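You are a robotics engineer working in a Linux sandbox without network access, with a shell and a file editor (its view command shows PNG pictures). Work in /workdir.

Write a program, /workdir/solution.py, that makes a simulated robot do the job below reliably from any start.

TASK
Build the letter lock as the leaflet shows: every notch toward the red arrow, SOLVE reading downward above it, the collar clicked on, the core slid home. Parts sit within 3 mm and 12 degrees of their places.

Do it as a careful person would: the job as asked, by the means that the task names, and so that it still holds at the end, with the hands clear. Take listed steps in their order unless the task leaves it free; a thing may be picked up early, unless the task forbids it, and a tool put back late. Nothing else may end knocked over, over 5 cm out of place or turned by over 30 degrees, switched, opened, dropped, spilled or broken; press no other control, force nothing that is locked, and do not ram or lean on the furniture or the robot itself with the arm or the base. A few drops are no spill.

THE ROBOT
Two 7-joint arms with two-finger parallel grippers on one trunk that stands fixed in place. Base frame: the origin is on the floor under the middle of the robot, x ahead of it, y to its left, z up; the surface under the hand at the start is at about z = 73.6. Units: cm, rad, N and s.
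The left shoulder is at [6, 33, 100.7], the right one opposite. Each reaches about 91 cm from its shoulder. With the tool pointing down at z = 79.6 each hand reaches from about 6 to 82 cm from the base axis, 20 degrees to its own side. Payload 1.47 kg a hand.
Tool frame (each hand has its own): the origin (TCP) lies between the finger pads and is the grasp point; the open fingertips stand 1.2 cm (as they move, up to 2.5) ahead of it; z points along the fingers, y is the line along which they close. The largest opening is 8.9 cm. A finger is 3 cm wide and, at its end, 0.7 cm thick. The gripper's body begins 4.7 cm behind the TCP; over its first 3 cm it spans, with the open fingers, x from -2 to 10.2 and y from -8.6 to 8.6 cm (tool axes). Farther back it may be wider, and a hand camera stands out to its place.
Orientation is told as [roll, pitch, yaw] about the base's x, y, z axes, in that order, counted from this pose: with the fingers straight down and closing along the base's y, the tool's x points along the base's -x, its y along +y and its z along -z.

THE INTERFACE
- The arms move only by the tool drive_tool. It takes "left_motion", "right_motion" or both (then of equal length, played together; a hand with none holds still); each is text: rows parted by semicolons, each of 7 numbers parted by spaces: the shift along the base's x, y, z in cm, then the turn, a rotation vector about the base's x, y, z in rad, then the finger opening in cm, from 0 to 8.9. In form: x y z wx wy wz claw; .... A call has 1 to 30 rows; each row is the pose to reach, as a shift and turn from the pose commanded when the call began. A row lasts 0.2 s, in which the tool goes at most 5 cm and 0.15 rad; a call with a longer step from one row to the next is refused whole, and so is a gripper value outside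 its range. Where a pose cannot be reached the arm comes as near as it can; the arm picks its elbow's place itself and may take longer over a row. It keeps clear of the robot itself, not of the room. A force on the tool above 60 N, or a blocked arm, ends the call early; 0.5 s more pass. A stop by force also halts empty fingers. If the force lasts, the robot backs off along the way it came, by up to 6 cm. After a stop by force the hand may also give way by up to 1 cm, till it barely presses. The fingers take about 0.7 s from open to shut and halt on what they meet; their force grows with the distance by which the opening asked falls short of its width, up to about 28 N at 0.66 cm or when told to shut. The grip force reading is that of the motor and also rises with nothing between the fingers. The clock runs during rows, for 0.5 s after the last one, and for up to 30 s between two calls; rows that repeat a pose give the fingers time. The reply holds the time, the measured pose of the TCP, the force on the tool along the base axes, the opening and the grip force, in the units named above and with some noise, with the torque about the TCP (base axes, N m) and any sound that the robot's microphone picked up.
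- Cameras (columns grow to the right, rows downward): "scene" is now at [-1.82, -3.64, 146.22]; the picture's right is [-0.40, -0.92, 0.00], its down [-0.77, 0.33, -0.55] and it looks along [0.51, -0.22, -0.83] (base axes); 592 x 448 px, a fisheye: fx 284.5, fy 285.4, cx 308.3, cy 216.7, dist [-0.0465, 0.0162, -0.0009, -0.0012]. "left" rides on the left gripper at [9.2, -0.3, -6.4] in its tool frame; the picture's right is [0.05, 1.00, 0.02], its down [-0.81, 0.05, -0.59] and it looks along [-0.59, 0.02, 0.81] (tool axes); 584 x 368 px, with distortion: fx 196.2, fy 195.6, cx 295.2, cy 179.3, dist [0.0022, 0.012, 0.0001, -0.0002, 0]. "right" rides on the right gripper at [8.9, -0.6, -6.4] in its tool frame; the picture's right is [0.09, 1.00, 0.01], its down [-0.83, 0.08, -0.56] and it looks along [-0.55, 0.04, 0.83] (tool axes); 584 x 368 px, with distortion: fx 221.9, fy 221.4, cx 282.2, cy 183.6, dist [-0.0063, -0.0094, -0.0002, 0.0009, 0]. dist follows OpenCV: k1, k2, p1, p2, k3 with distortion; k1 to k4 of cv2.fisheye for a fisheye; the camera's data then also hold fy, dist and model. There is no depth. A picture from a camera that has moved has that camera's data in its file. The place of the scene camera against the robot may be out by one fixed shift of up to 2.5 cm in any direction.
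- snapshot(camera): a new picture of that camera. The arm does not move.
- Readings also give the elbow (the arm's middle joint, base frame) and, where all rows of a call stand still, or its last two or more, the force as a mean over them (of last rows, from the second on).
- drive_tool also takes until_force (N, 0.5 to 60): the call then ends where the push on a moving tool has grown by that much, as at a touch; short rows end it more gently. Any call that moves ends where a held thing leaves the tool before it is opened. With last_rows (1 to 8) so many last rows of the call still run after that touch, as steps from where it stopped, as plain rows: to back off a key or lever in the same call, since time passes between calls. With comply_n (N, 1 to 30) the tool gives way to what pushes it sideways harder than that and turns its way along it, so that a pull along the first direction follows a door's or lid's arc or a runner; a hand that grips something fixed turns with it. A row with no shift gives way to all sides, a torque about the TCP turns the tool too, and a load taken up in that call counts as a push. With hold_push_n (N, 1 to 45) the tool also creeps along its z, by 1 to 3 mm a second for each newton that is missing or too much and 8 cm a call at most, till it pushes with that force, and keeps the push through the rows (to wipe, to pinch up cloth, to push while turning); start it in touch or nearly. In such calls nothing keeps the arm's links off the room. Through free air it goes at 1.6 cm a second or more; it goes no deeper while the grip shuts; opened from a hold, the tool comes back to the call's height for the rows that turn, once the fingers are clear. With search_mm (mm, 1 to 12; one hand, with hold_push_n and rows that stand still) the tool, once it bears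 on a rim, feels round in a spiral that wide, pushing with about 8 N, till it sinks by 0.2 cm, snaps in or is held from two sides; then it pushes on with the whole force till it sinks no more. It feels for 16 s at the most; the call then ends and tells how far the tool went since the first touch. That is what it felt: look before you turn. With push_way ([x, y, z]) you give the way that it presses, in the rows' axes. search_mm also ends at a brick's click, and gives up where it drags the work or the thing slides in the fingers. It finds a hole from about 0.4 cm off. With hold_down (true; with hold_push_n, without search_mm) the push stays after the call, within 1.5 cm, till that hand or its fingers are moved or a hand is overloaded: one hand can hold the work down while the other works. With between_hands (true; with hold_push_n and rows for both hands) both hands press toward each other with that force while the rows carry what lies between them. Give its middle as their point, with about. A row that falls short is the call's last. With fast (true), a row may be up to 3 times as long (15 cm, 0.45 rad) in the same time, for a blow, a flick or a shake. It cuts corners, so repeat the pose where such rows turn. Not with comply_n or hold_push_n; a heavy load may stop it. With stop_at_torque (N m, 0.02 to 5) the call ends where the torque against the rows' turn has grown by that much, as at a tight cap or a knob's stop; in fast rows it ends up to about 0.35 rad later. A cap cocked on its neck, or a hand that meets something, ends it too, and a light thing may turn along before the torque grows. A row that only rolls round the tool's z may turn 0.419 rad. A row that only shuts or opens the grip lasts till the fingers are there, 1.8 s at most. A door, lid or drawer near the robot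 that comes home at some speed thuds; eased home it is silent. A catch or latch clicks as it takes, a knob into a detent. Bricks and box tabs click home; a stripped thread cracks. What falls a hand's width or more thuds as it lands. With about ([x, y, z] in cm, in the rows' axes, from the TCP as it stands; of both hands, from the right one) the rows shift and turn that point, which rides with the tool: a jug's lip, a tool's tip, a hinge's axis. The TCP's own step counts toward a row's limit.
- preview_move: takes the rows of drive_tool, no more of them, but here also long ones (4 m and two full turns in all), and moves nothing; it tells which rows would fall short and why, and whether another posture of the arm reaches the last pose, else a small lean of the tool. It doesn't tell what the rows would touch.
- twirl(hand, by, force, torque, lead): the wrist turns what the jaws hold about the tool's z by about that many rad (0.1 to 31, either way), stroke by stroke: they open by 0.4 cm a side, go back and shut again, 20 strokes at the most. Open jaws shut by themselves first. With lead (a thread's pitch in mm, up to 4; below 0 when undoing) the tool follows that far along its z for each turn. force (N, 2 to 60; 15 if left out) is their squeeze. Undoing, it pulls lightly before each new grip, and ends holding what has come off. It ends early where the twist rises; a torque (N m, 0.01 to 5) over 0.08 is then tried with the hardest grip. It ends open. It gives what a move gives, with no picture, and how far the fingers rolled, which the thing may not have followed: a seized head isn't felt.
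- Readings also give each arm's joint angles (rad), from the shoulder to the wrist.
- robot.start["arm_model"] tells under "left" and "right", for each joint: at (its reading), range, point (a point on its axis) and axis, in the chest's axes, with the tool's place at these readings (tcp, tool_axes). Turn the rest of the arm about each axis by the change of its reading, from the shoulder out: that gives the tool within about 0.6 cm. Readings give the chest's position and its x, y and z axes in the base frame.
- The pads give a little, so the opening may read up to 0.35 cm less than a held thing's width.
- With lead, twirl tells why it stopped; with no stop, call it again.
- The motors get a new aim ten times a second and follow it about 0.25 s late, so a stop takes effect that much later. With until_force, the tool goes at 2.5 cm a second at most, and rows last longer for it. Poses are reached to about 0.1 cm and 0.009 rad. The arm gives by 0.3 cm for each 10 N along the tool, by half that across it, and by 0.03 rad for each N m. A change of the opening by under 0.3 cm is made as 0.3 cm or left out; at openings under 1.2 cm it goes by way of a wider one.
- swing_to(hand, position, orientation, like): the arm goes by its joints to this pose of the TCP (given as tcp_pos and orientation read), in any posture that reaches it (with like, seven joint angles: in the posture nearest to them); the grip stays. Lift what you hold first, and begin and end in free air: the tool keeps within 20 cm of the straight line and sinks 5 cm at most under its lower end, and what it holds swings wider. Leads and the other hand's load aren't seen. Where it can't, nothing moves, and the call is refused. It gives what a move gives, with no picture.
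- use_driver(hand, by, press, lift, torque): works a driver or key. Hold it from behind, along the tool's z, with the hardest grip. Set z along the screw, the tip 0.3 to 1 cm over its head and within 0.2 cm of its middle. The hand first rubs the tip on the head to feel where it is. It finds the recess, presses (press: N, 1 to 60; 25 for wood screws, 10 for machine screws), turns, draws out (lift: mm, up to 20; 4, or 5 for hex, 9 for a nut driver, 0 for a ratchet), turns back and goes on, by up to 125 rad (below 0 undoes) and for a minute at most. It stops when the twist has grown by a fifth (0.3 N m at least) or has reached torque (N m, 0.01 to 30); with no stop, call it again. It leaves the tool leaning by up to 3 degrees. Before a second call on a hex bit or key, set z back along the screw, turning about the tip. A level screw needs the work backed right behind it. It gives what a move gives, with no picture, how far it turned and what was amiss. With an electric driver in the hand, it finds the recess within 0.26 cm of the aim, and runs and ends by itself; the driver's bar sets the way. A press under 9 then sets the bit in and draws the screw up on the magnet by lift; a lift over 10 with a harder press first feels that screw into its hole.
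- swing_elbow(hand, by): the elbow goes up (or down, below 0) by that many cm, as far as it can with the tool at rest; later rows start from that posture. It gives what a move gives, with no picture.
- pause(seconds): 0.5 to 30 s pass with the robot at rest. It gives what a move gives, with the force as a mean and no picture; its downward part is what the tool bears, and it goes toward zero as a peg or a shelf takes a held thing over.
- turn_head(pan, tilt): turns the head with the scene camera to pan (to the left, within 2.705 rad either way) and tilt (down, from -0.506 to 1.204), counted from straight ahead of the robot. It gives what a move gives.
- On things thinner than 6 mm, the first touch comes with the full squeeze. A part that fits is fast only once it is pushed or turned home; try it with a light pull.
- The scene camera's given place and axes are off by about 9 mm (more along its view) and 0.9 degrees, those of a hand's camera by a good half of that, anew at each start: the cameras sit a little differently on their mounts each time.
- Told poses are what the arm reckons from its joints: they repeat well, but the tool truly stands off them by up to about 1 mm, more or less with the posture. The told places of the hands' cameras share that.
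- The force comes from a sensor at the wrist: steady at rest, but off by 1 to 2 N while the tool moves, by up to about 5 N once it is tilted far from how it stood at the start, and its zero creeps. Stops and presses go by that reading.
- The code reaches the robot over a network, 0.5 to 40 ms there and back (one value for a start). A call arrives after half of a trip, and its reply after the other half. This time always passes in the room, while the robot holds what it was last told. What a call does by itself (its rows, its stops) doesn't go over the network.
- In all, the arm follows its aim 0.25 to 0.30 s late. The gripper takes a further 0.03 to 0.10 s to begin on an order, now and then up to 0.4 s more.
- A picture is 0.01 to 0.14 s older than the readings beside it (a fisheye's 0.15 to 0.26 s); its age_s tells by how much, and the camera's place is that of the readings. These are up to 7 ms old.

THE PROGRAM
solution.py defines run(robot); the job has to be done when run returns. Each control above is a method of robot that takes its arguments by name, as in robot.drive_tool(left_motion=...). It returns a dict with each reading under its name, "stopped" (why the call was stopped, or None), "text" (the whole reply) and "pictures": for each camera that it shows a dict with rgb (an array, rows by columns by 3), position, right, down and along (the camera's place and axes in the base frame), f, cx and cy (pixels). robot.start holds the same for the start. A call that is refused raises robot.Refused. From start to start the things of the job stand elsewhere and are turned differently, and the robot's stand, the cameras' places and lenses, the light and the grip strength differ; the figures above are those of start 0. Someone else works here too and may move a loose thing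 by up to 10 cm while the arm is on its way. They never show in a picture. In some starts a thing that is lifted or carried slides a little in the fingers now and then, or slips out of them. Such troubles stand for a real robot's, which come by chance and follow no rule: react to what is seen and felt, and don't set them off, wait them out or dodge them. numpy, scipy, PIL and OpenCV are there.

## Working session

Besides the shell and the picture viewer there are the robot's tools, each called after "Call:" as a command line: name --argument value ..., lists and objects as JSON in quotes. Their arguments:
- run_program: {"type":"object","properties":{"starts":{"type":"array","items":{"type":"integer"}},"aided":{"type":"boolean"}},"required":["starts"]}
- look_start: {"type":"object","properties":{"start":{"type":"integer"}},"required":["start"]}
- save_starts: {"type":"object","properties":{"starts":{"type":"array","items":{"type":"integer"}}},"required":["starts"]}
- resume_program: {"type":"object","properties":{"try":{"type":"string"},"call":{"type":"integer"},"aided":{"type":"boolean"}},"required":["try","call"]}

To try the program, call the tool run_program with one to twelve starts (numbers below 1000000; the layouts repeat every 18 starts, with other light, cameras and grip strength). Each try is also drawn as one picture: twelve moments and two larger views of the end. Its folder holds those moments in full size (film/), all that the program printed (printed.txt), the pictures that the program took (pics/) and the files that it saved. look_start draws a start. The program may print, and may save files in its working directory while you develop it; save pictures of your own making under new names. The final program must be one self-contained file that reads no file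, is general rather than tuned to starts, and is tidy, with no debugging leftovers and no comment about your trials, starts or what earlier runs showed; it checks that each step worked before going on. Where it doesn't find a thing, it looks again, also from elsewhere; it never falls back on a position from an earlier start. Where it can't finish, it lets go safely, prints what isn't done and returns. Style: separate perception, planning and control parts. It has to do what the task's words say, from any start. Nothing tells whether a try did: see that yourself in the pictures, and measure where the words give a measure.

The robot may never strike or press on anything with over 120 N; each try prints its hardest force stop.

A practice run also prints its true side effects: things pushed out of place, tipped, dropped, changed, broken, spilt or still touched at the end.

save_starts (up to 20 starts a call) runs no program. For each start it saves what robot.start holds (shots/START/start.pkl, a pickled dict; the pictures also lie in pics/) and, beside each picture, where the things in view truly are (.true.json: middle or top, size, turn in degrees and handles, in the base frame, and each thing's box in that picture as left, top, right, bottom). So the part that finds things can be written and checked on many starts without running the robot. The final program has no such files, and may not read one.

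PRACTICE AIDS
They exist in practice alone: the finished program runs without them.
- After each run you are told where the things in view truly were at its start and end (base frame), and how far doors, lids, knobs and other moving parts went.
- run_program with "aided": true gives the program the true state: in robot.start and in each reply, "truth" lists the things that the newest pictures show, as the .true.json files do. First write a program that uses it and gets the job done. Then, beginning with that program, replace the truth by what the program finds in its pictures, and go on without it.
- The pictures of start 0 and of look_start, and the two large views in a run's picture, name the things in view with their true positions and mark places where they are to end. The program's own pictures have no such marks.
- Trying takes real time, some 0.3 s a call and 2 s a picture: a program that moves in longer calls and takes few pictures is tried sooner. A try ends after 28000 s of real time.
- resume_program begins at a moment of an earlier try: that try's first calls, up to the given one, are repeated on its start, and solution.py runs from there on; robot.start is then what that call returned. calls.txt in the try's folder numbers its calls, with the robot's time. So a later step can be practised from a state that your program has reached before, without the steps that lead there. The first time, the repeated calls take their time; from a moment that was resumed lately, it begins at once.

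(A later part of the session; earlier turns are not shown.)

Call:
run_program --starts '[0,4,6,7,11,13]' --aided true

```text
start 0: the program ran to its end; ended at 672 s after 402 calls; force stops 0; side effects: lock tumbler4 was dropped, not set down; picture: runs/018_start0/film.png
truly, at the start (base frame, cm): lock stand middle [43.2, -21.5, 82.1], turned 170.0 degrees; spacer ring middle [36.8, 12.6, 75.0], turned 93.0 degrees; brass tumbler middle [46.2, 26.8, 75.1], turned 75.0 degrees; letter ring middle [37.0, -37.5, 75.6], turned 137.0 degrees; spacer ring middle [45.8, 13.5, 75.4], turned 126.0 degrees; brass tumbler middle [42.8, 22.0, 75.6], turned -101.0 degrees; letter ring middle [39.4, -53.3, 75.6], turned 53.0 degrees; spacer ring middle [26.5, -49.9, 75.4], turned 115.0 degrees; brass tumbler middle [54.0, 12.4, 75.6], turned 162.0 degrees; letter ring middle [39.2, -44.4, 75.6], turned 162.0 degrees; spacer ring middle [54.7, -1.6, 75.4], turned 174.0 degrees; brass tumbler middle [39.5, -0.2, 75.6], turned 8.0 degrees; letter ring middle [46.7, -46.1, 75.6], turned -84.0 degrees; spacer ring middle [64.5, 8.4, 75.4], turned -164.0 degrees; brass tumbler middle [70.0, 18.0, 75.6], turned -96.0 degrees; letter ring middle [52.5, -38.6, 75.6], turned -73.0 degrees
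truly, at the end (base frame, cm): lock stand middle [43.2, -21.5, 82.1], turned 170.0 degrees; spacer ring middle [44.6, -13.0, 76.1], turned 149.0 degrees; brass tumbler middle [46.2, 26.8, 75.1], turned 75.0 degrees; letter ring middle [36.5, -37.3, 75.6], turned 138.0 degrees; spacer ring middle [51.5, -13.9, 75.4], turned 123.0 degrees; brass tumbler middle [42.8, 22.0, 75.6], turned -101.0 degrees; letter ring middle [47.8, -35.3, 76.6], turned 21.0 degrees; spacer ring middle [39.7, -35.2, 76.1], turned 128.0 degrees; brass tumbler middle [54.0, 12.4, 75.6], turned 162.0 degrees; letter ring middle [39.2, -44.4, 75.6], turned 162.0 degrees; spacer ring middle [54.7, -1.6, 75.4], turned 174.0 degrees; brass tumbler middle [41.9, -11.1, 75.6], turned -85.0 degrees; letter ring middle [52.1, -33.7, 76.2], turned 142.0 degrees; spacer ring middle [64.5, 8.4, 75.4], turned -164.0 degrees; brass tumbler middle [70.0, 18.0, 75.6], turned -96.0 degrees; letter ring middle [52.5, -38.7, 75.6], turned -73.0 degrees
real time 711 s, cpu 72 s

start 4: the program ran to its end; ended at 681 s after 413 calls; force stops 0; side effects: lock tumbler4 was dropped, not set down; lock tumbler3 was dropped, not set down; lock spacer2 was dropped, not set down; picture: runs/018_start4/film.png
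truly, at the start (base frame, cm): lock stand middle [31.7, -2.0, 82.3], turned 15.0 degrees; spacer ring middle [54.6, 13.0, 75.7], turned 125.0 degrees; brass tumbler middle [32.5, 24.3, 75.9], turned 114.0 degrees; letter ring middle [44.6, -15.2, 75.9], turned 58.0 degrees; spacer ring middle [40.6, 25.4, 75.7], turned 34.0 degrees; brass tumbler middle [33.4, 39.1, 75.5], turned 79.0 degrees; letter ring middle [30.6, -28.4, 75.9], turned -49.0 degrees; spacer ring middle [43.0, 31.6, 75.7], turned 83.0 degrees; brass tumbler middle [57.2, 22.0, 75.9], turned -16.0 degrees; letter ring middle [56.0, -20.9, 75.9], turned 137.0 degrees; spacer ring middle [46.6, 0.5, 75.7], turned -164.0 degrees; brass tumbler middle [53.4, 31.8, 75.9], turned 123.0 degrees; letter ring middle [50.4, -29.1, 75.9], turned -106.0 degrees; spacer ring middle [28.4, -39.7, 75.7], turned -179.0 degrees; brass tumbler middle [42.9, 39.9, 74.6], turned 168.0 degrees; letter ring middle [42.4, -40.1, 75.9], turned 75.0 degrees
truly, at the end (base frame, cm): lock stand middle [31.7, -2.0, 82.3], turned 15.0 degrees; spacer ring middle [54.6, 13.0, 75.7], turned 125.0 degrees; brass tumbler middle [32.5, 24.3, 75.9], turned 114.0 degrees; letter ring middle [44.6, -15.2, 75.9], turned 58.0 degrees; spacer ring middle [39.6, 8.1, 75.7], turned -113.0 degrees; brass tumbler middle [33.4, 39.1, 75.5], turned 79.0 degrees; letter ring middle [30.6, -28.4, 75.9], turned -49.0 degrees; spacer ring middle [40.2, 11.1, 76.3], turned 46.0 degrees; brass tumbler middle [38.9, 0.1, 77.2], turned -175.0 degrees; letter ring middle [48.6, -11.7, 76.5], turned 178.0 degrees; spacer ring middle [46.7, 0.5, 75.7], turned -165.0 degrees; brass tumbler middle [32.2, 4.0, 78.0], turned 163.0 degrees; letter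 ring middle [36.7, -11.5, 75.9], turned -18.0 degrees; spacer ring middle [28.4, -39.7, 75.7], turned -179.0 degrees; brass tumbler middle [42.9, 39.9, 74.6], turned 168.0 degrees; letter ring middle [42.7, -22.5, 75.9], turned 153.0 degrees
real time 706 s, cpu 72 s

start 6: the program ran to its end; ended at 693 s after 413 calls; force stops 0; side effects: lock ring1 on the floor; lock key on the floor; lock tumbler1 was dropped, not set down; picture: runs/018_start6/film.png
truly, at the start (base frame, cm): lock stand middle [40.4, 5.1, 83.5], turned 72.0 degrees; spacer ring middle [28.4, 34.4, 76.7], turned -73.0 degrees; brass tumbler middle [58.4, 29.3, 76.9], turned 27.0 degrees; letter ring middle [34.5, -23.0, 76.9], turned -128.0 degrees; spacer ring middle [51.9, 23.7, 76.7], turned 160.0 degrees; brass tumbler middle [28.5, 25.3, 76.9], turned 146.0 degrees; letter ring middle [49.6, -18.3, 76.9], turned -132.0 degrees; spacer ring middle [55.7, 37.6, 76.7], turned -72.0 degrees; brass tumbler middle [42.1, 52.1, 76.5], turned -117.0 degrees; letter ring middle [44.5, -7.3, 76.9], turned -169.0 degrees; spacer ring middle [30.4, 47.1, 76.7], turned -2.0 degrees; brass tumbler middle [47.4, 39.8, 76.9], turned 58.0 degrees; letter ring middle [60.8, -17.9, 76.9], turned -4.0 degrees; spacer ring middle [57.4, 13.9, 76.7], turned -120.0 degrees; brass tumbler middle [56.6, 45.4, 76.9], turned 6.0 degrees; letter ring middle [60.7, -5.1, 76.9], turned 176.0 degrees
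truly, at the end (base frame, cm): 
real time 729 s, cpu 74 s

start 7: the program ran to its end; ended at 641 s after 400 calls; force stops 0; side effects: lock tumbler1 was dropped, not set down; lock tumbler2 was dropped, not set down; picture: runs/018_start7/film.png
truly, at the start (base frame, cm): lock stand middle [55.9, -16.3, 82.8], turned -2.0 degrees; spacer ring middle [36.9, -7.6, 76.3], turned -98.0 degrees; brass tumbler middle [39.9, 8.3, 76.5], turned -33.0 degrees; letter ring middle [70.3, -39.9, 76.4], turned 98.0 degrees; spacer ring middle [42.1, -22.4, 76.3], turned -105.0 degrees; brass tumbler middle [34.3, 1.0, 76.5], turned 24.0 degrees; letter ring middle [51.4, -48.5, 76.4], turned 2.0 degrees; spacer ring middle [62.2, -51.1, 76.3], turned -97.0 degrees; brass tumbler middle [39.6, 20.2, 76.5], turned 172.0 degrees; letter ring middle [56.1, -31.9, 76.4], turned -93.0 degrees; spacer ring middle [68.8, -16.8, 76.3], turned -65.0 degrees; brass tumbler middle [62.0, 4.1, 76.5], turned 5.0 degrees; letter ring middle [58.4, -39.1, 76.4], turned 119.0 degrees; spacer ring middle [62.9, 21.6, 75.8], turned 94.0 degrees; brass tumbler middle [54.3, 12.2, 76.5], turned -150.0 degrees; letter ring middle [66.2, -29.1, 76.4], turned -110.0 degrees
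truly, at the end (base frame, cm): lock stand middle [55.9, -16.3, 82.8], turned -2.0 degrees; spacer ring middle [47.0, -22.7, 76.3], turned 116.0 degrees; brass tumbler middle [58.0, -6.1, 76.5], turned -20.0 degrees; letter ring middle [70.3, -39.9, 76.4], turned 98.0 degrees; spacer ring middle [48.1, -23.7, 77.0], turned -40.0 degrees; brass tumbler middle [52.6, -11.9, 78.5], turned 3.0 degrees; letter ring middle [51.4, -48.5, 76.4], turned 2.0 degrees; spacer ring middle [61.5, -27.8, 76.3], turned 3.0 degrees; brass tumbler middle [39.6, 20.2, 76.5], turned 172.0 degrees; letter ring middle [53.3, -34.6, 76.4], turned 167.0 degrees; spacer ring middle [68.8, -16.8, 76.3], turned -65.0 degrees; brass tumbler middle [62.0, 4.1, 76.5], turned 5.0 degrees; letter ring middle [60.5, -22.5, 77.8], turned 48.0 degrees; spacer ring middle [62.9, 21.6, 75.8], turned 95.0 degrees; brass tumbler middle [54.3, 12.2, 76.5], turned -150.0 degrees; letter ring middle [66.5, -29.2, 76.4], turned -110.0 degrees
real time 674 s, cpu 69 s

start 11: the program ran to its end; ended at 645 s after 393 calls; force stops 0; side effects: lock ring3 was dropped, not set down; picture: runs/018_start11/film.png
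truly, at the start (base frame, cm): lock stand middle [44.5, 7.6, 81.5], turned -86.0 degrees; spacer ring middle [40.7, 31.4, 74.9], turned -38.0 degrees; brass tumbler middle [31.1, 49.2, 73.8], turned 9.0 degrees; letter ring middle [35.5, -13.2, 75.1], turned 161.0 degrees; spacer ring middle [27.4, 29.9, 74.9], turned 8.0 degrees; brass tumbler middle [24.8, 41.3, 75.1], turned 71.0 degrees; letter ring middle [50.0, -15.4, 75.1], turned 165.0 degrees; spacer ring middle [38.9, 24.4, 74.9], turned -83.0 degrees; brass tumbler middle [58.4, 19.4, 75.1], turned 90.0 degrees; letter ring middle [43.8, -30.6, 75.1], turned 61.0 degrees; spacer ring middle [39.8, 39.5, 74.9], turned -143.0 degrees; brass tumbler middle [51.8, 31.4, 75.1], turned 94.0 degrees; letter ring middle [59.6, -17.4, 75.1], turned -59.0 degrees; spacer ring middle [55.0, -25.8, 74.9], turned -110.0 degrees; brass tumbler middle [56.0, 45.1, 74.8], turned -25.0 degrees; letter ring middle [56.2, -6.5, 75.1], turned -62.0 degrees
truly, at the end (base frame, cm): lock stand middle [44.5, 7.3, 81.5], turned -86.0 degrees; spacer ring middle [46.6, 16.2, 75.9], turned -17.0 degrees; brass tumbler middle [31.1, 49.2, 73.8], turned 9.0 degrees; letter ring middle [47.2, -0.7, 76.3], turned 81.0 degrees; spacer ring middle [27.4, 29.9, 74.9], turned 8.0 degrees; brass tumbler middle [24.8, 41.3, 75.1], turned 71.0 degrees; letter ring middle [50.0, -15.4, 75.1], turned 165.0 degrees; spacer ring middle [43.3, 13.7, 76.9], turned 108.0 degrees; brass tumbler middle [58.4, 19.4, 75.1], turned 90.0 degrees; letter ring middle [47.7, -21.0, 75.1], turned 88.0 degrees; spacer ring middle [44.9, 18.3, 76.5], turned -114.0 degrees; brass tumbler middle [47.3, 18.3, 75.1], turned -56.0 degrees; letter ring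 middle [59.6, -17.4, 75.1], turned -59.0 degrees; spacer ring middle [55.0, -25.8, 74.9], turned -110.0 degrees; brass tumbler middle [56.0, 45.1, 74.8], turned -25.0 degrees; letter ring middle [56.2, -6.5, 75.1], turned -62.0 degrees
real time 681 s, cpu 72 s

start 13: the program ran to its end; ended at 674 s after 407 calls; force stops 0; side effects: lock ring1 on the floor; lock collar was dropped, not set down; picture: runs/018_start13/film.png
truly, at the start (base frame, cm): lock stand middle [52.1, 12.5, 83.0], turned -83.0 degrees; spacer ring middle [35.5, 24.1, 76.1], turned -157.0 degrees; brass tumbler middle [52.9, 30.9, 76.3], turned 160.0 degrees; letter ring middle [41.5, -5.3, 76.3], turned 61.0 degrees; spacer ring middle [64.0, 37.5, 76.1], turned 51.0 degrees; brass tumbler middle [40.6, 50.8, 76.3], turned 52.0 degrees; letter ring middle [46.6, -14.9, 76.3], turned 158.0 degrees; spacer ring middle [47.9, 25.4, 76.1], turned -155.0 degrees; brass tumbler middle [51.8, 49.4, 76.3], turned -130.0 degrees; letter ring middle [66.1, -13.8, 76.3], turned 5.0 degrees; spacer ring middle [50.3, -25.3, 76.1], turned 73.0 degrees; brass tumbler middle [52.0, 42.3, 76.3], turned -83.0 degrees; letter ring middle [60.2, -23.4, 76.3], turned 66.0 degrees; spacer ring middle [63.8, 31.0, 76.1], turned 153.0 degrees; brass tumbler middle [59.7, 47.2, 76.3], turned -114.0 degrees; letter ring middle [63.2, -6.1, 76.3], turned -65.0 degrees
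truly, at the end (base frame, cm): lock stand middle [52.1, 12.5, 83.0], turned -83.0 degrees; spacer ring middle [35.5, 24.1, 76.1], turned -157.0 degrees; brass tumbler middle [52.2, 13.6, 89.2], turned -37.0 degrees; letter ring middle [27.3, -10.1, 0.9], turned 169.0 degrees; spacer ring middle [64.0, 37.5, 76.1], turned 51.0 degrees; brass tumbler middle [52.7, 24.4, 76.3], turned -46.0 degrees; letter ring middle [49.5, 1.3, 76.3], turned 144.0 degrees; spacer ring middle [44.8, 33.4, 76.1], turned 12.0 degrees; brass tumbler middle [51.8, 49.4, 76.3], turned -130.0 degrees; letter ring middle [66.1, -13.8, 76.3], turned 5.0 degrees; spacer ring middle [50.3, -25.3, 76.1], turned 73.0 degrees; brass tumbler middle [57.2, 19.8, 77.6], turned 20.0 degrees; letter ring middle [60.2, -23.4, 76.3], turned 66.0 degrees; spacer ring middle [63.8, 31.0, 76.1], turned 153.0 degrees; brass tumbler middle [59.7, 47.2, 76.3], turned -114.0 degrees; letter ring middle [63.2, -6.1, 76.3], turned -65.0 degrees
real time 711 s, cpu 74 s
```

```bash
cd /workdir && wc -l src/* && ls dev runs | head -100
```

```text
  122 src/00_head.py
  137 src/10_shapes.py
  250 src/20_pic.py
  142 src/25_plan_view.py
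  155 src/27_find.py
   60 src/28_letters.py
  181 src/30_bench.py
   67 src/40_kin.py
   56 src/45_room.py
  280 src/50_planner.py
  140 src/60_control.py
  278 src/70_job.py
 1868 total
dev:
ba.py
board_test.py
build.py
cache
collect.py
collect0.py
collect2.py
collect3.py
ed.py
env.py
exp1.py
exp_drop.py
exp_flip.py
feeds.py
find_column_old.py
geo.py
hooks.py
meas.pkl
measure.py
mont.py
par.sh
plan_test.py
rep.py
shapes_par.py
shots.py
sum.py
surv.py
xlib.py

runs:
002_start1
003_start0
004_start0
006_start3
007_start8
008_start0
009_start0
009_start1
009_start10
009_start11
009_start2
009_start3
009_start4
009_start5
009_start6
009_start7
009_start8
009_start9
010_start12
010_start13
010_start14
010_start15
010_start16
010_start17
011_start0
012_start0
013_start0
014_start0
015_start1
015_start14
015_start15
015_start8
016_start2
016_start3
016_start5
016_start9
017_start2
017_start3
017_start5
017_start9
018_start0
018_start11
018_start13
018_start4
018_start6
018_start7
```

```bash
cd /workdir && cat src/00_head.py src/10_shapes.py src/20_pic.py
```

```text
"""Builds the letter lock: five layers of spacer, tumbler and letter ring, then collar and core.

Perception fits edge models of the parts to the pictures of the hand cameras, planning picks
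hands, grips and viewpoints that are in reach and clear of everything, control moves the arms,
and the job ties them together and checks every step.  Units: cm, rad, N.
"""
from dataclasses import dataclass, field, replace
from itertools import cycle, islice, product

import cv2
import numpy as np
from scipy.spatial.transform import Rotation

WORD = "SOLVE"
HANDS = ("left", "right")
SIDE = {"left": 1, "right": -1}
OTHER = {"left": "right", "right": "left"}
UP = np.array([0.0, 0.0, 1.0])
SIXTH = np.pi / 3
WIDE_OPEN = 8.9
CAMERA_PLACE = np.array([8.9, 0.0, -6.2])  # roughly, in the tool's frame
ROUGH_LEVEL = 75.4  # of the board, until the hand cameras have measured it
SEEN, SURE = 0.3, 0.45  # the shares of its edges that show when a thing is found, or beyond doubt


class Trouble(Exception):
    """A step did not work out."""


# ======================================================================================
# Geometry
# ======================================================================================

def turn(vector):
    return Rotation.from_rotvec(vector).as_matrix()


def about_z(angle):
    return turn([0.0, 0.0, angle])


def heading(angle):
    return np.array([np.cos(angle), np.sin(angle), 0.0])


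def wrap(angle, period=2 * np.pi):
    return (angle + period / 2) % period - period / 2


def unit(vectors):
    return vectors / np.maximum(np.linalg.norm(vectors, axis=-1, keepdims=True), 1e-9)


class Pose:
    """A rigid placement: the origin p and the axes R (as columns)."""

    def __init__(self, p=(0, 0, 0), R=None):
        self.p = np.array(p, float)
        self.R = np.eye(3) if R is None else R

    def __matmul__(self, other):
        return Pose(self.outward(other.p), self.R @ other.R)

    def inverse(self):
        return Pose(-self.p @ self.R, self.R.T)

    def outward(self, points):
        return np.asarray(points) @ self.R.T + self.p

    def inward(self, points):
        return (np.asarray(points) - self.p) @ self.R

    def shifted(self, shift):
        return Pose(self.p + shift, self.R)

    def raised(self, height):
        return self.shifted(height * UP)

    def spun(self, angle):
        return Pose(self.p, self.R @ about_z(angle))

    def nudged(self, twist):
        """This pose after a small shift and turn, both given in its own axes."""
        return self @ Pose(twist[:3], turn(twist[3:]))

    def angle_to(self, other):
        return Rotation.from_matrix(self.R.T @ other.R).magnitude()

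    def distance_to(self, other):
        return np.linalg.norm(self.p - other.p)

    @property
    def twist(self):
        return np.r_[self.p, Rotation.from_matrix(self.R).as_rotvec()]

    @property
    def yaw(self):
        return np.arctan2(self.R[1, 0] - self.R[0, 1], self.R[0, 0] + self.R[1, 1])

    @property
    def tilt(self):
        return np.arccos(np.clip(self.R[2, 2], -1, 1))


FINGERS_DOWN = np.diag([-1.0, 1.0, -1.0])


def tool_axes(yaw, lean=0.0, roll=0.0):
    """The tool's axes.  The camera looks toward yaw; a lean above 0 lowers the camera."""
    return Rotation.from_euler("xyz", [roll, -lean, yaw]).as_matrix() @ FINGERS_DOWN


def tool_angles(axes):
    roll, pitch, yaw = Rotation.from_matrix(axes @ FINGERS_DOWN).as_euler("xyz")
    return np.array([yaw, -pitch, roll])


def tool_pose(reading, hand):
    roll, pitch, yaw = reading[f"{hand}_orientation"]
    return Pose(reading[f"{hand}_tcp_pos"], tool_axes(yaw, -pitch, roll))


# ======================================================================================
# Shapes.  Each stands on its origin, with x toward its notch or mark; one factor, found
# from the pictures, scales the whole kit.
# ======================================================================================

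class Prism:
    """An outline (counterclockwise) with holes (clockwise), drawn out along z."""

    CELL = 0.025

    def __init__(self, outlines, bottom, top, spacing=0.2):
        self.outlines, self.bottom, self.top, self.spacing = outlines, bottom, top, spacing
        corners = np.vstack(outlines)
        self.low, self.high = np.r_[corners.min(0), bottom], np.r_[corners.max(0), top]
        self.cell = max(self.CELL, np.ptp(corners, axis=0).max() / 400)
        self.solid = np.zeros((np.ptp(corners, axis=0) / self.cell + 2).astype(int)[::-1], np.uint8)
        cv2.fillPoly(self.solid, [np.rint((o - self.low[:2]) / self.cell).astype(np.int32)
                                  for o in outlines], 1)

    def edges(self):
        """Rows of point, tangent (as long as its piece of edge), both face normals, roundness."""
        def spots(length):
            count = max(1, round(length / self.spacing))
            return [((i + 0.5) / count, 1 / count) for i in range(count)]

        rows, height = [], self.top - self.bottom
        for outline in self.outlines:
            corners = np.c_[outline, np.full(len(outline), self.bottom)]
            sides = np.roll(corners, -1, 0) - corners
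            normals = unit(np.cross(sides, UP))
            for corner, side, normal, before in zip(corners, sides, normals, np.roll(normals, 1, 0)):
                for at, share in spots(np.linalg.norm(side)):
                    rows.append([*(corner + at * side + height * UP), *(share * side), *normal, *UP, 0])
                    if height:
                        rows.append([*(corner + at * side), *(share * side), *normal, *-UP, 0])
                for at, share in spots(height) if height else ():
                    rows.append([*(corner + at * height * UP), *(share * height * UP),
                                 *normal, *before, normal @ before > 0.95])
        return rows

    def hides(self, points, eye):
        """Which of the points cannot be seen from the eye because of this prism."""
        rays = unit(eye - points) + 1e-9
        ends = np.stack([(self.low - points) / rays, (self.high - points) / rays])
        enter = np.maximum(ends.min(0).max(1), 0.12)
        leave = np.minimum(ends.max(0).min(1), np.linalg.norm(eye - points, axis=1))
        hidden = enter < leave
        if hidden.any():
            along = np.linspace(enter[hidden], leave[hidden], 24)[..., None]
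            cells = np.rint((points[hidden] + along * rays[hidden] - self.low) / self.cell).astype(int)
            hidden[hidden] = self.solid[cells[..., 1], cells[..., 0]].any(0)
        return hidden


class Shape:
    """A rigid thing made of prisms, with points sampled along its edges."""

    def __init__(self, name, prisms, sides=0):
        self.name, self.prisms, self.sides = name, prisms, sides
        self.height = max(prism.top for prism in prisms)
        self.radius = max(np.linalg.norm(np.vstack(p.outlines), axis=1).max() for p in prisms)
        self.width = 2 * max(prism.high[0] if sides else prism.high[1] for prism in prisms)
        tables = [np.array(prism.edges(), float) for prism in prisms]
        table = np.vstack(tables)
        self.points, self.tangents = table[:, 0:3], table[:, 3:6]
        self.faces, self.round = table[:, 6:12].reshape(-1, 2, 3), table[:, 12] > 0
        self.owner = np.repeat(np.arange(len(prisms)), [len(t) for t in tables])

    def visible(self, eye):
        """The indices of the edge points that show from the eye (given in the shape's frame)."""
        facing = (np.einsum("nfk,nk->nf", self.faces, eye - self.points) > 0).sum(1)
        shown = np.flatnonzero(np.where(self.round, facing == 1, facing > 0))
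        for i, prism in enumerate(self.prisms):
            grazing = self.round[shown] & (self.owner[shown] == i)
            lift = np.where(grazing, 0.05, 0.02)[:, None] * unit(self.faces[shown].sum(1))
            shown = shown[~prism.hides(self.points[shown] + lift, eye)]
        return shown


def arc(radius, first, last):
    angles = np.radians(np.linspace(first, last, int(abs(last - first) / 7.5) + 2))
    return radius * np.c_[np.cos(angles), np.sin(angles)]


def circle(radius):
    return arc(radius, 0, 360)[:-1]


def hexagon(across):
    angles = SIXTH * (np.arange(6) + 0.5)
    return across / np.sqrt(3) * np.c_[np.cos(angles), np.sin(angles)]


def rectangle(x0, x1, y0, y1):
    return np.array([[x0, y0], [x1, y0], [x1, y1], [x0, y1]], float)


def arrow(tip, foot, half_width, level):
    return Prism([np.array([[tip, 0], [foot, half_width], [foot, -half_width]])], level, level)


def bore(keyed):
    """The hole of a part that goes on the post: a notch in front and maybe a key behind."""
    back = [arc(1.565, 15, 164), arc(1.265, 164, 196), arc(1.565, 196, 345)] if keyed else [arc(1.57, 15, 345)]
    return np.vstack([arc(2.04, -15, 15), *back])[::-1]


def split_tube(outer, inner, front, back):
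    half = np.vstack([arc(outer, front, 180 - back), arc(inner, 180 - back, front)])
    return [half, half[::-1] * [1, -1]]


BASE_TOP, FLANGE_TOP, COLLAR_LEVEL, POST_TOP, LAYER = 2.2, 3.4, 13.62, 14.66, 2.0
POST_RADIUS, SHAFT_RADIUS, SHAFT = 1.5, 1.115, 11.4
BOARD_HALF, BOARD_HEIGHT = np.array([17.0, 42.05]), 1.4
CUP_PLACE = np.array([10.0, -10.5, 0.0])  # the cup that is part of the board

STAND = Shape("stand", [Prism([rectangle(-5.93, 5.93, -6.43, 6.43)], 0.04, 2.03, 0.4),
                        Prism([rectangle(-5.76, 5.76, -6.26, 6.26)], BASE_TOP, BASE_TOP, 0.4),
                        arrow(3.2, 5.6, 1.14, BASE_TOP),
                        Prism([circle(3.07)], BASE_TOP, FLANGE_TOP - 0.06),
                        Prism(split_tube(POST_RADIUS, 1.21, 14, 22.5), FLANGE_TOP, POST_TOP, 0.3)])
POST = Shape("post", STAND.prisms[2:])
SPACER = Shape("spacer", [Prism([circle(2.7), bore(True)], 0, 0.79)])
TUMBLER = Shape("tumbler", [Prism([hexagon(4.58), bore(False)], 0, 1.15)], sides=6)
RING = Shape("letter ring", [Prism([hexagon(5.69), hexagon(4.72)[::-1]], 0, 1.12)], sides=6)
COLLAR = Shape("collar", [Prism([circle(2.7), bore(True)], 0, 1.2), arrow(2.62, 2.12, 0.33, 1.2)])
CORE = Shape("core", [Prism([circle(SHAFT_RADIUS)], 0, SHAFT, 0.3), Prism([circle(1.59)], SHAFT, 13.08),
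                      arrow(1.3, -0.2, 0.6, 13.18),
                      *(Prism([rectangle(1.0, 1.85, -0.21, 0.21)], 0.35 + z, 0.75 + z, 0.4)
                        for z in LAYER * np.arange(len(WORD)))])
CORE_HEAD = Shape("core head", CORE.prisms[1:3])
BOX_RIM = Shape("box", [Prism([rectangle(-14.3, 14.3, -8.4, 8.4)], 0, 0, 0.3)])
BOARD = Shape("board", [Prism([rectangle(-17.0, 17.0, -42.05, 42.05)], -BOARD_HEIGHT, 0, 0.7),
                        Prism([rectangle(-16.42, 16.42, -41.48, 41.48)], 0, 0, 0.7)])


@dataclass(eq=False)
class Body:
    """A shape at a place.  A flat part's z points up even when it lies upside down."""

    shape: Shape
    pose: Pose
    scale: float
    upside_down: bool = False

    @property
    def height(self):
        return self.shape.height * self.scale

    @property
    def width(self):
        return self.shape.width * self.scale

    @property
    def top(self):
        return self.pose.outward(self.height * UP)

    def at(self, pose):
        return replace(self, pose=pose)

    def outward(self, points):
        return self.pose.outward(np.asarray(points) * self.scale)

    def inward(self, points):
        return self.pose.inward(points) / self.scale

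    def hides(self, points, eye):
        points, eye = self.inward(points), self.inward(eye)
        return np.any([prism.hides(points, eye) for prism in self.shape.prisms], axis=0)


def finger_reach(gap):
    """How far the fingertips stand ahead of the TCP at this opening."""
    return np.interp(gap, [0, 2, 3, 4, 5, 6, 7, 8, 8.9],
                     [2.4, 2.45, 2.42, 2.33, 2.19, 2.01, 1.78, 1.48, 1.17])


# ======================================================================================
# Perception: pictures and model fitting
# ======================================================================================

def sample(image, pixels):
    """The image's values at these (column, row) places; zero outside it."""
    flat = np.asarray(pixels, np.float32).reshape(-1, 2)
    padded = np.pad(flat, ((0, 1024 - len(flat) % 1024), (0, 0))).reshape(-1, 1024, 2)
    values = cv2.remap(image, padded, None, cv2.INTER_LINEAR).reshape(-1, image.shape[2])
    return values[:len(flat)].reshape(*np.shape(pixels)[:-1], image.shape[2])


def edge_maps(image, blur, grain):
    """Edge direction (as a doubled angle) and strength: raw, and relative to nearby edges."""
    smooth = cv2.GaussianBlur(image, (0, 0), blur)
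    dx, dy = (cv2.Scharr(smooth, cv2.CV_32F, *d, scale=1 / 32) for d in ((1, 0), (0, 1)))
    total = np.ones((1, 3), np.float32)
    xx, yy, xy = (cv2.transform(v, total) for v in (dx * dx, dy * dy, dx * dy))
    raw = np.dstack([xx - yy, 2 * xy])
    nearby = cv2.dilate(xx + yy, np.ones((2 * round(1.5 * blur) + 1,) * 2, np.uint8))
    floor = grain * (1 + cv2.transform(smooth, total) / 250)
    return raw, raw / (nearby + floor ** 2)[..., None]


def doubled(normals):
    x, y = normals[..., 0], normals[..., 1]
    return np.stack([x * x - y * y, 2 * x * y], -1)


class Picture:
    """One picture with its camera.  mounts holds each camera's correction to its told place."""

    def __init__(self, reading, camera, mounts):
        data = reading["pictures"][camera]
        self.camera, self.mounts = camera, mounts
        self.rgb = np.asarray(data["rgb"], np.float32)
        left, _, right = np.linalg.svd(np.c_[data["right"], data["down"], data["along"]])
        self.told = Pose(data["position"], left @ right)
        self.focal = np.array([data["f"], data.get("fy", data["f"])])
        self.centre = np.array([data["cx"], data["cy"]])
        self.lens = np.asarray(data.get("dist", np.zeros(5)), float)
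        self.fisheye = data.get("model") == "fisheye"
        self.hands = [(tool_pose(reading, hand), reading[f"{hand}_finger_gap"]) for hand in HANDS]
        self._edges = None

    @property
    def pose(self):
        return self.told @ self.mounts[self.camera]

    def project(self, points, pose=None):
        local = (pose or self.pose).inward(points)
        xy = local[..., :2] / np.maximum(local[..., 2:], 1e-3)
        r2, k = (xy ** 2).sum(-1, keepdims=True) + 1e-12, self.lens
        if self.fisheye:
            a2 = np.arctan(np.sqrt(r2)) ** 2
            xy = xy * np.sqrt(a2 / r2) * (1 + a2 * (k[0] + a2 * (k[1] + a2 * (k[2] + a2 * k[3]))))
        else:
            r2, skew = np.minimum(r2, 6.0), k[[3, 2]]
            slant = np.clip(xy @ skew, -0.01, 0.01)[..., None]
            xy = xy * (1 + r2 * (k[0] + r2 * (k[1] + r2 * k[4])) + 2 * slant) + r2 * skew
        return xy * self.focal + self.centre

    def shows(self, points):
        """Which points lie in the frame and are not behind a gripper."""
        pixels = self.project(points)
        shown = np.all((pixels > 3) & (pixels < np.array(self.rgb.shape[1::-1]) - 4), -1)
        for tool, gap in self.hands:
            eye, tip = tool.inward(self.pose.p), finger_reach(gap)
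            rays = tool.inward(points) - eye + 1e-9
            blocks = [([-2.2, -8.6, -16.0], [2.2, 8.6, -4.5])]
            for side in (1, -1):
                blocks += [([-1.6, side * (gap / 2 + 0.02), -4.5], [1.6, side * (gap / 2 + 0.8), tip + 0.05]),
                           ([-1.6, side * (gap / 2 + 0.8), -4.5], [1.6, side * (gap / 2 + 2.4), tip - 4])]
            for block in blocks:
                first, second = (np.array(block) - eye)[:, None] / rays.reshape(-1, 3)
                enter, leave = np.minimum(first, second).max(1), np.maximum(first, second).min(1)
                shown &= ~((enter < leave) & (leave > 0) & (enter < 1)).reshape(shown.shape)
        return shown

    def colours(self, points):
        return sample(self.rgb, self.project(points))

    def edges_across(self, pixels, normals, raw=False):
        """How well an edge with the given normal shows at each place (about 1 at the most)."""
        if self._edges is None:
            fine = cv2.resize(self.rgb, None, fx=2, fy=2, interpolation=cv2.INTER_LANCZOS4)
            self._edges = edge_maps(fine, 1.2, 1.3)
        return (sample(self._edges[0 if raw else 1], 2 * pixels + 0.5) * doubled(normals)).sum(-1)


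class Outline:
    """The edges of a body that one picture should show, and how they move with the body."""

    def __init__(self, body, picture, around=()):
        eye, shape = picture.pose.p, body.shape
        shown = shape.visible(body.inward(eye))
        shown = shown[picture.shows(body.outward(shape.points[shown]))]
        for other in around:
            shown = shown[~other.hides(body.outward(shape.points[shown]), eye)]
        self.picture, self.model = picture, shape.points[shown]
        points = body.outward(self.model)
        self.pixels, *beside = picture.project(points + 0.01 * np.eye(4, 3, -1)[:, None])
        along = picture.project(body.outward(self.model + 0.1 * shape.tangents[shown])) - self.pixels
        self.normals = unit(along[:, ::-1] * [1, -1])
        self.weights = np.minimum(10 * np.linalg.norm(along, axis=1), 3.0) / 3
        self.points, self.pull = points, (100 * (beside - self.pixels) * self.normals).sum(-1).T
        self.rates = self.rates_about(body.pose)

    def rates_about(self, frame):
        """Pixels moved across each edge per unit of the body's shift, turn and growth in this frame."""
        arm, along = frame.inward(self.points), self.pull @ frame.R
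        return np.c_[along, np.cross(arm, along), (arm * along).sum(1)]

    def profiles(self, offsets, raw=False):
        places = self.pixels[:, None] + offsets[:, None] * self.normals[:, None]
        return self.picture.edges_across(places, self.normals[:, None], raw)

    def evidence(self):
        return self.picture.edges_across(self.pixels, self.normals)

    def match(self, reach):
        """How far across each model edge the picture's edge lies, and how sure that is."""
        offsets = np.arange(-2 * reach - 1, 2 * reach + 1.01, 0.5)
        strength, clear = self.profiles(offsets, raw=True), self.profiles(offsets)
        before, here, after = strength[:, :-2], strength[:, 1:-1], strength[:, 2:]
        quality = ((here > before) & (here >= after)) * np.maximum(clear[:, 1:-1], 0)
        rows = np.arange(len(quality))
        best = np.argmax(quality * np.exp(-0.5 * (offsets[1:-1] / reach) ** 2), axis=1)
        before, here, after = before[rows, best], here[rows, best], after[rows, best]
        fine = np.clip((after - before) / np.maximum(2 * here - before - after, 1e-6), -1, 1) / 4
        return offsets[best + 1] + fine, self.weights * quality[rows, best]


def evidence(body, pictures, around=()):
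    """How much of the body's edges the pictures bear out, and how much they should show."""
    outlines = [Outline(body, picture, around) for picture in pictures]
    return sum(o.evidence() @ o.weights for o in outlines), sum(o.weights.sum() for o in outlines)


def support(body, pictures, around=()):
    """The share of the body's visible edges that the pictures bear out."""
    found, expected = evidence(body, pictures, around)
    return found / (expected + 2)


def merit(body, pictures, around=()):
    """Like support, but a pose gains nothing by hiding edges."""
    found, expected = evidence(body, pictures, around)
    return found - 0.15 * expected


def changed(body, step):
    return replace(body, pose=body.pose.nudged(step[:6]), scale=body.scale * (1 + step[6]))


def play(across, up=0.0, tilt=0.0, spin=0.0, growth=0.0):
    """How far a fit may move a body, in the body's own axes."""
    return np.array([across, across, up, tilt, tilt, spin, growth])


def search(body, pictures, freedom, around=()):
    """Moves the body, within its freedom, to where most of its edges are borne out."""
    chance = np.random.default_rng(0)
    offsets = np.arange(-14, 14.01, 0.5)
    for spread in (0.6, 0.25):
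        outlines = [Outline(body, picture, around) for picture in pictures]
        rates = np.vstack([o.rates for o in outlines]) * freedom
        if len(rates) < 10:
            break
        table = np.vstack([np.maximum(o.profiles(offsets), -0.2) * o.weights[:, None] for o in outlines])
        some = chance.permutation(len(rates))[:300]
        rates, table = rates[some], table[some].astype(np.float32)
        best, cloud = np.zeros(7), spread ** 2 * np.eye(7)
        for blur in (3.0, 2.0, 1.0, 0.5):
            soft = np.pad(cv2.GaussianBlur(table, (13, 1), blur), ((0, 0), (1, 1)))
            steps = np.vstack([np.zeros(7), best, chance.multivariate_normal(best, cloud, 500)])
            cells = np.clip(np.rint(2 * steps @ rates.T) + soft.shape[1] // 2, 0, soft.shape[1] - 1)
            score = soft[np.arange(len(rates)), cells.astype(int)].sum(1)
            order = np.argsort(-score * np.exp(-0.02 * (steps ** 2).sum(1)))
            best, cloud = steps[order[0]], np.cov(steps[order[:25]].T) + 1e-4 * np.eye(7)
        body = changed(body, best * freedom)
    return body


def robust_step(rates, gaps, sure, reach, moved):
    """The step that best closes the gaps, heedless of outliers and loath to stray far."""
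    step = np.zeros(len(moved))
    for _ in range(4):
        weighted = rates.T * sure / (1 + ((gaps - rates @ step) / (0.7 * reach)) ** 2) ** 2
        step = np.linalg.solve(weighted @ rates + np.eye(len(moved)), weighted @ gaps - moved)
    return step


def refine(body, pictures, freedom, around=()):
    """Settles the body on the nearest edges, to a fraction of a pixel."""
    moved = np.zeros(7)
    for reach in (1.5, 1.0, 0.7):
        outlines = [Outline(body, picture, around) for picture in pictures]
        rates = np.vstack([o.rates for o in outlines]) * freedom
        step = robust_step(rates, *np.hstack([o.match(reach) for o in outlines]), reach, moved)
        moved += step
        body = changed(body, step * freedom)
    return body


def fit(body, pictures, freedom, around=()):
    return refine(search(body, pictures, freedom, around), pictures, freedom, around)
```

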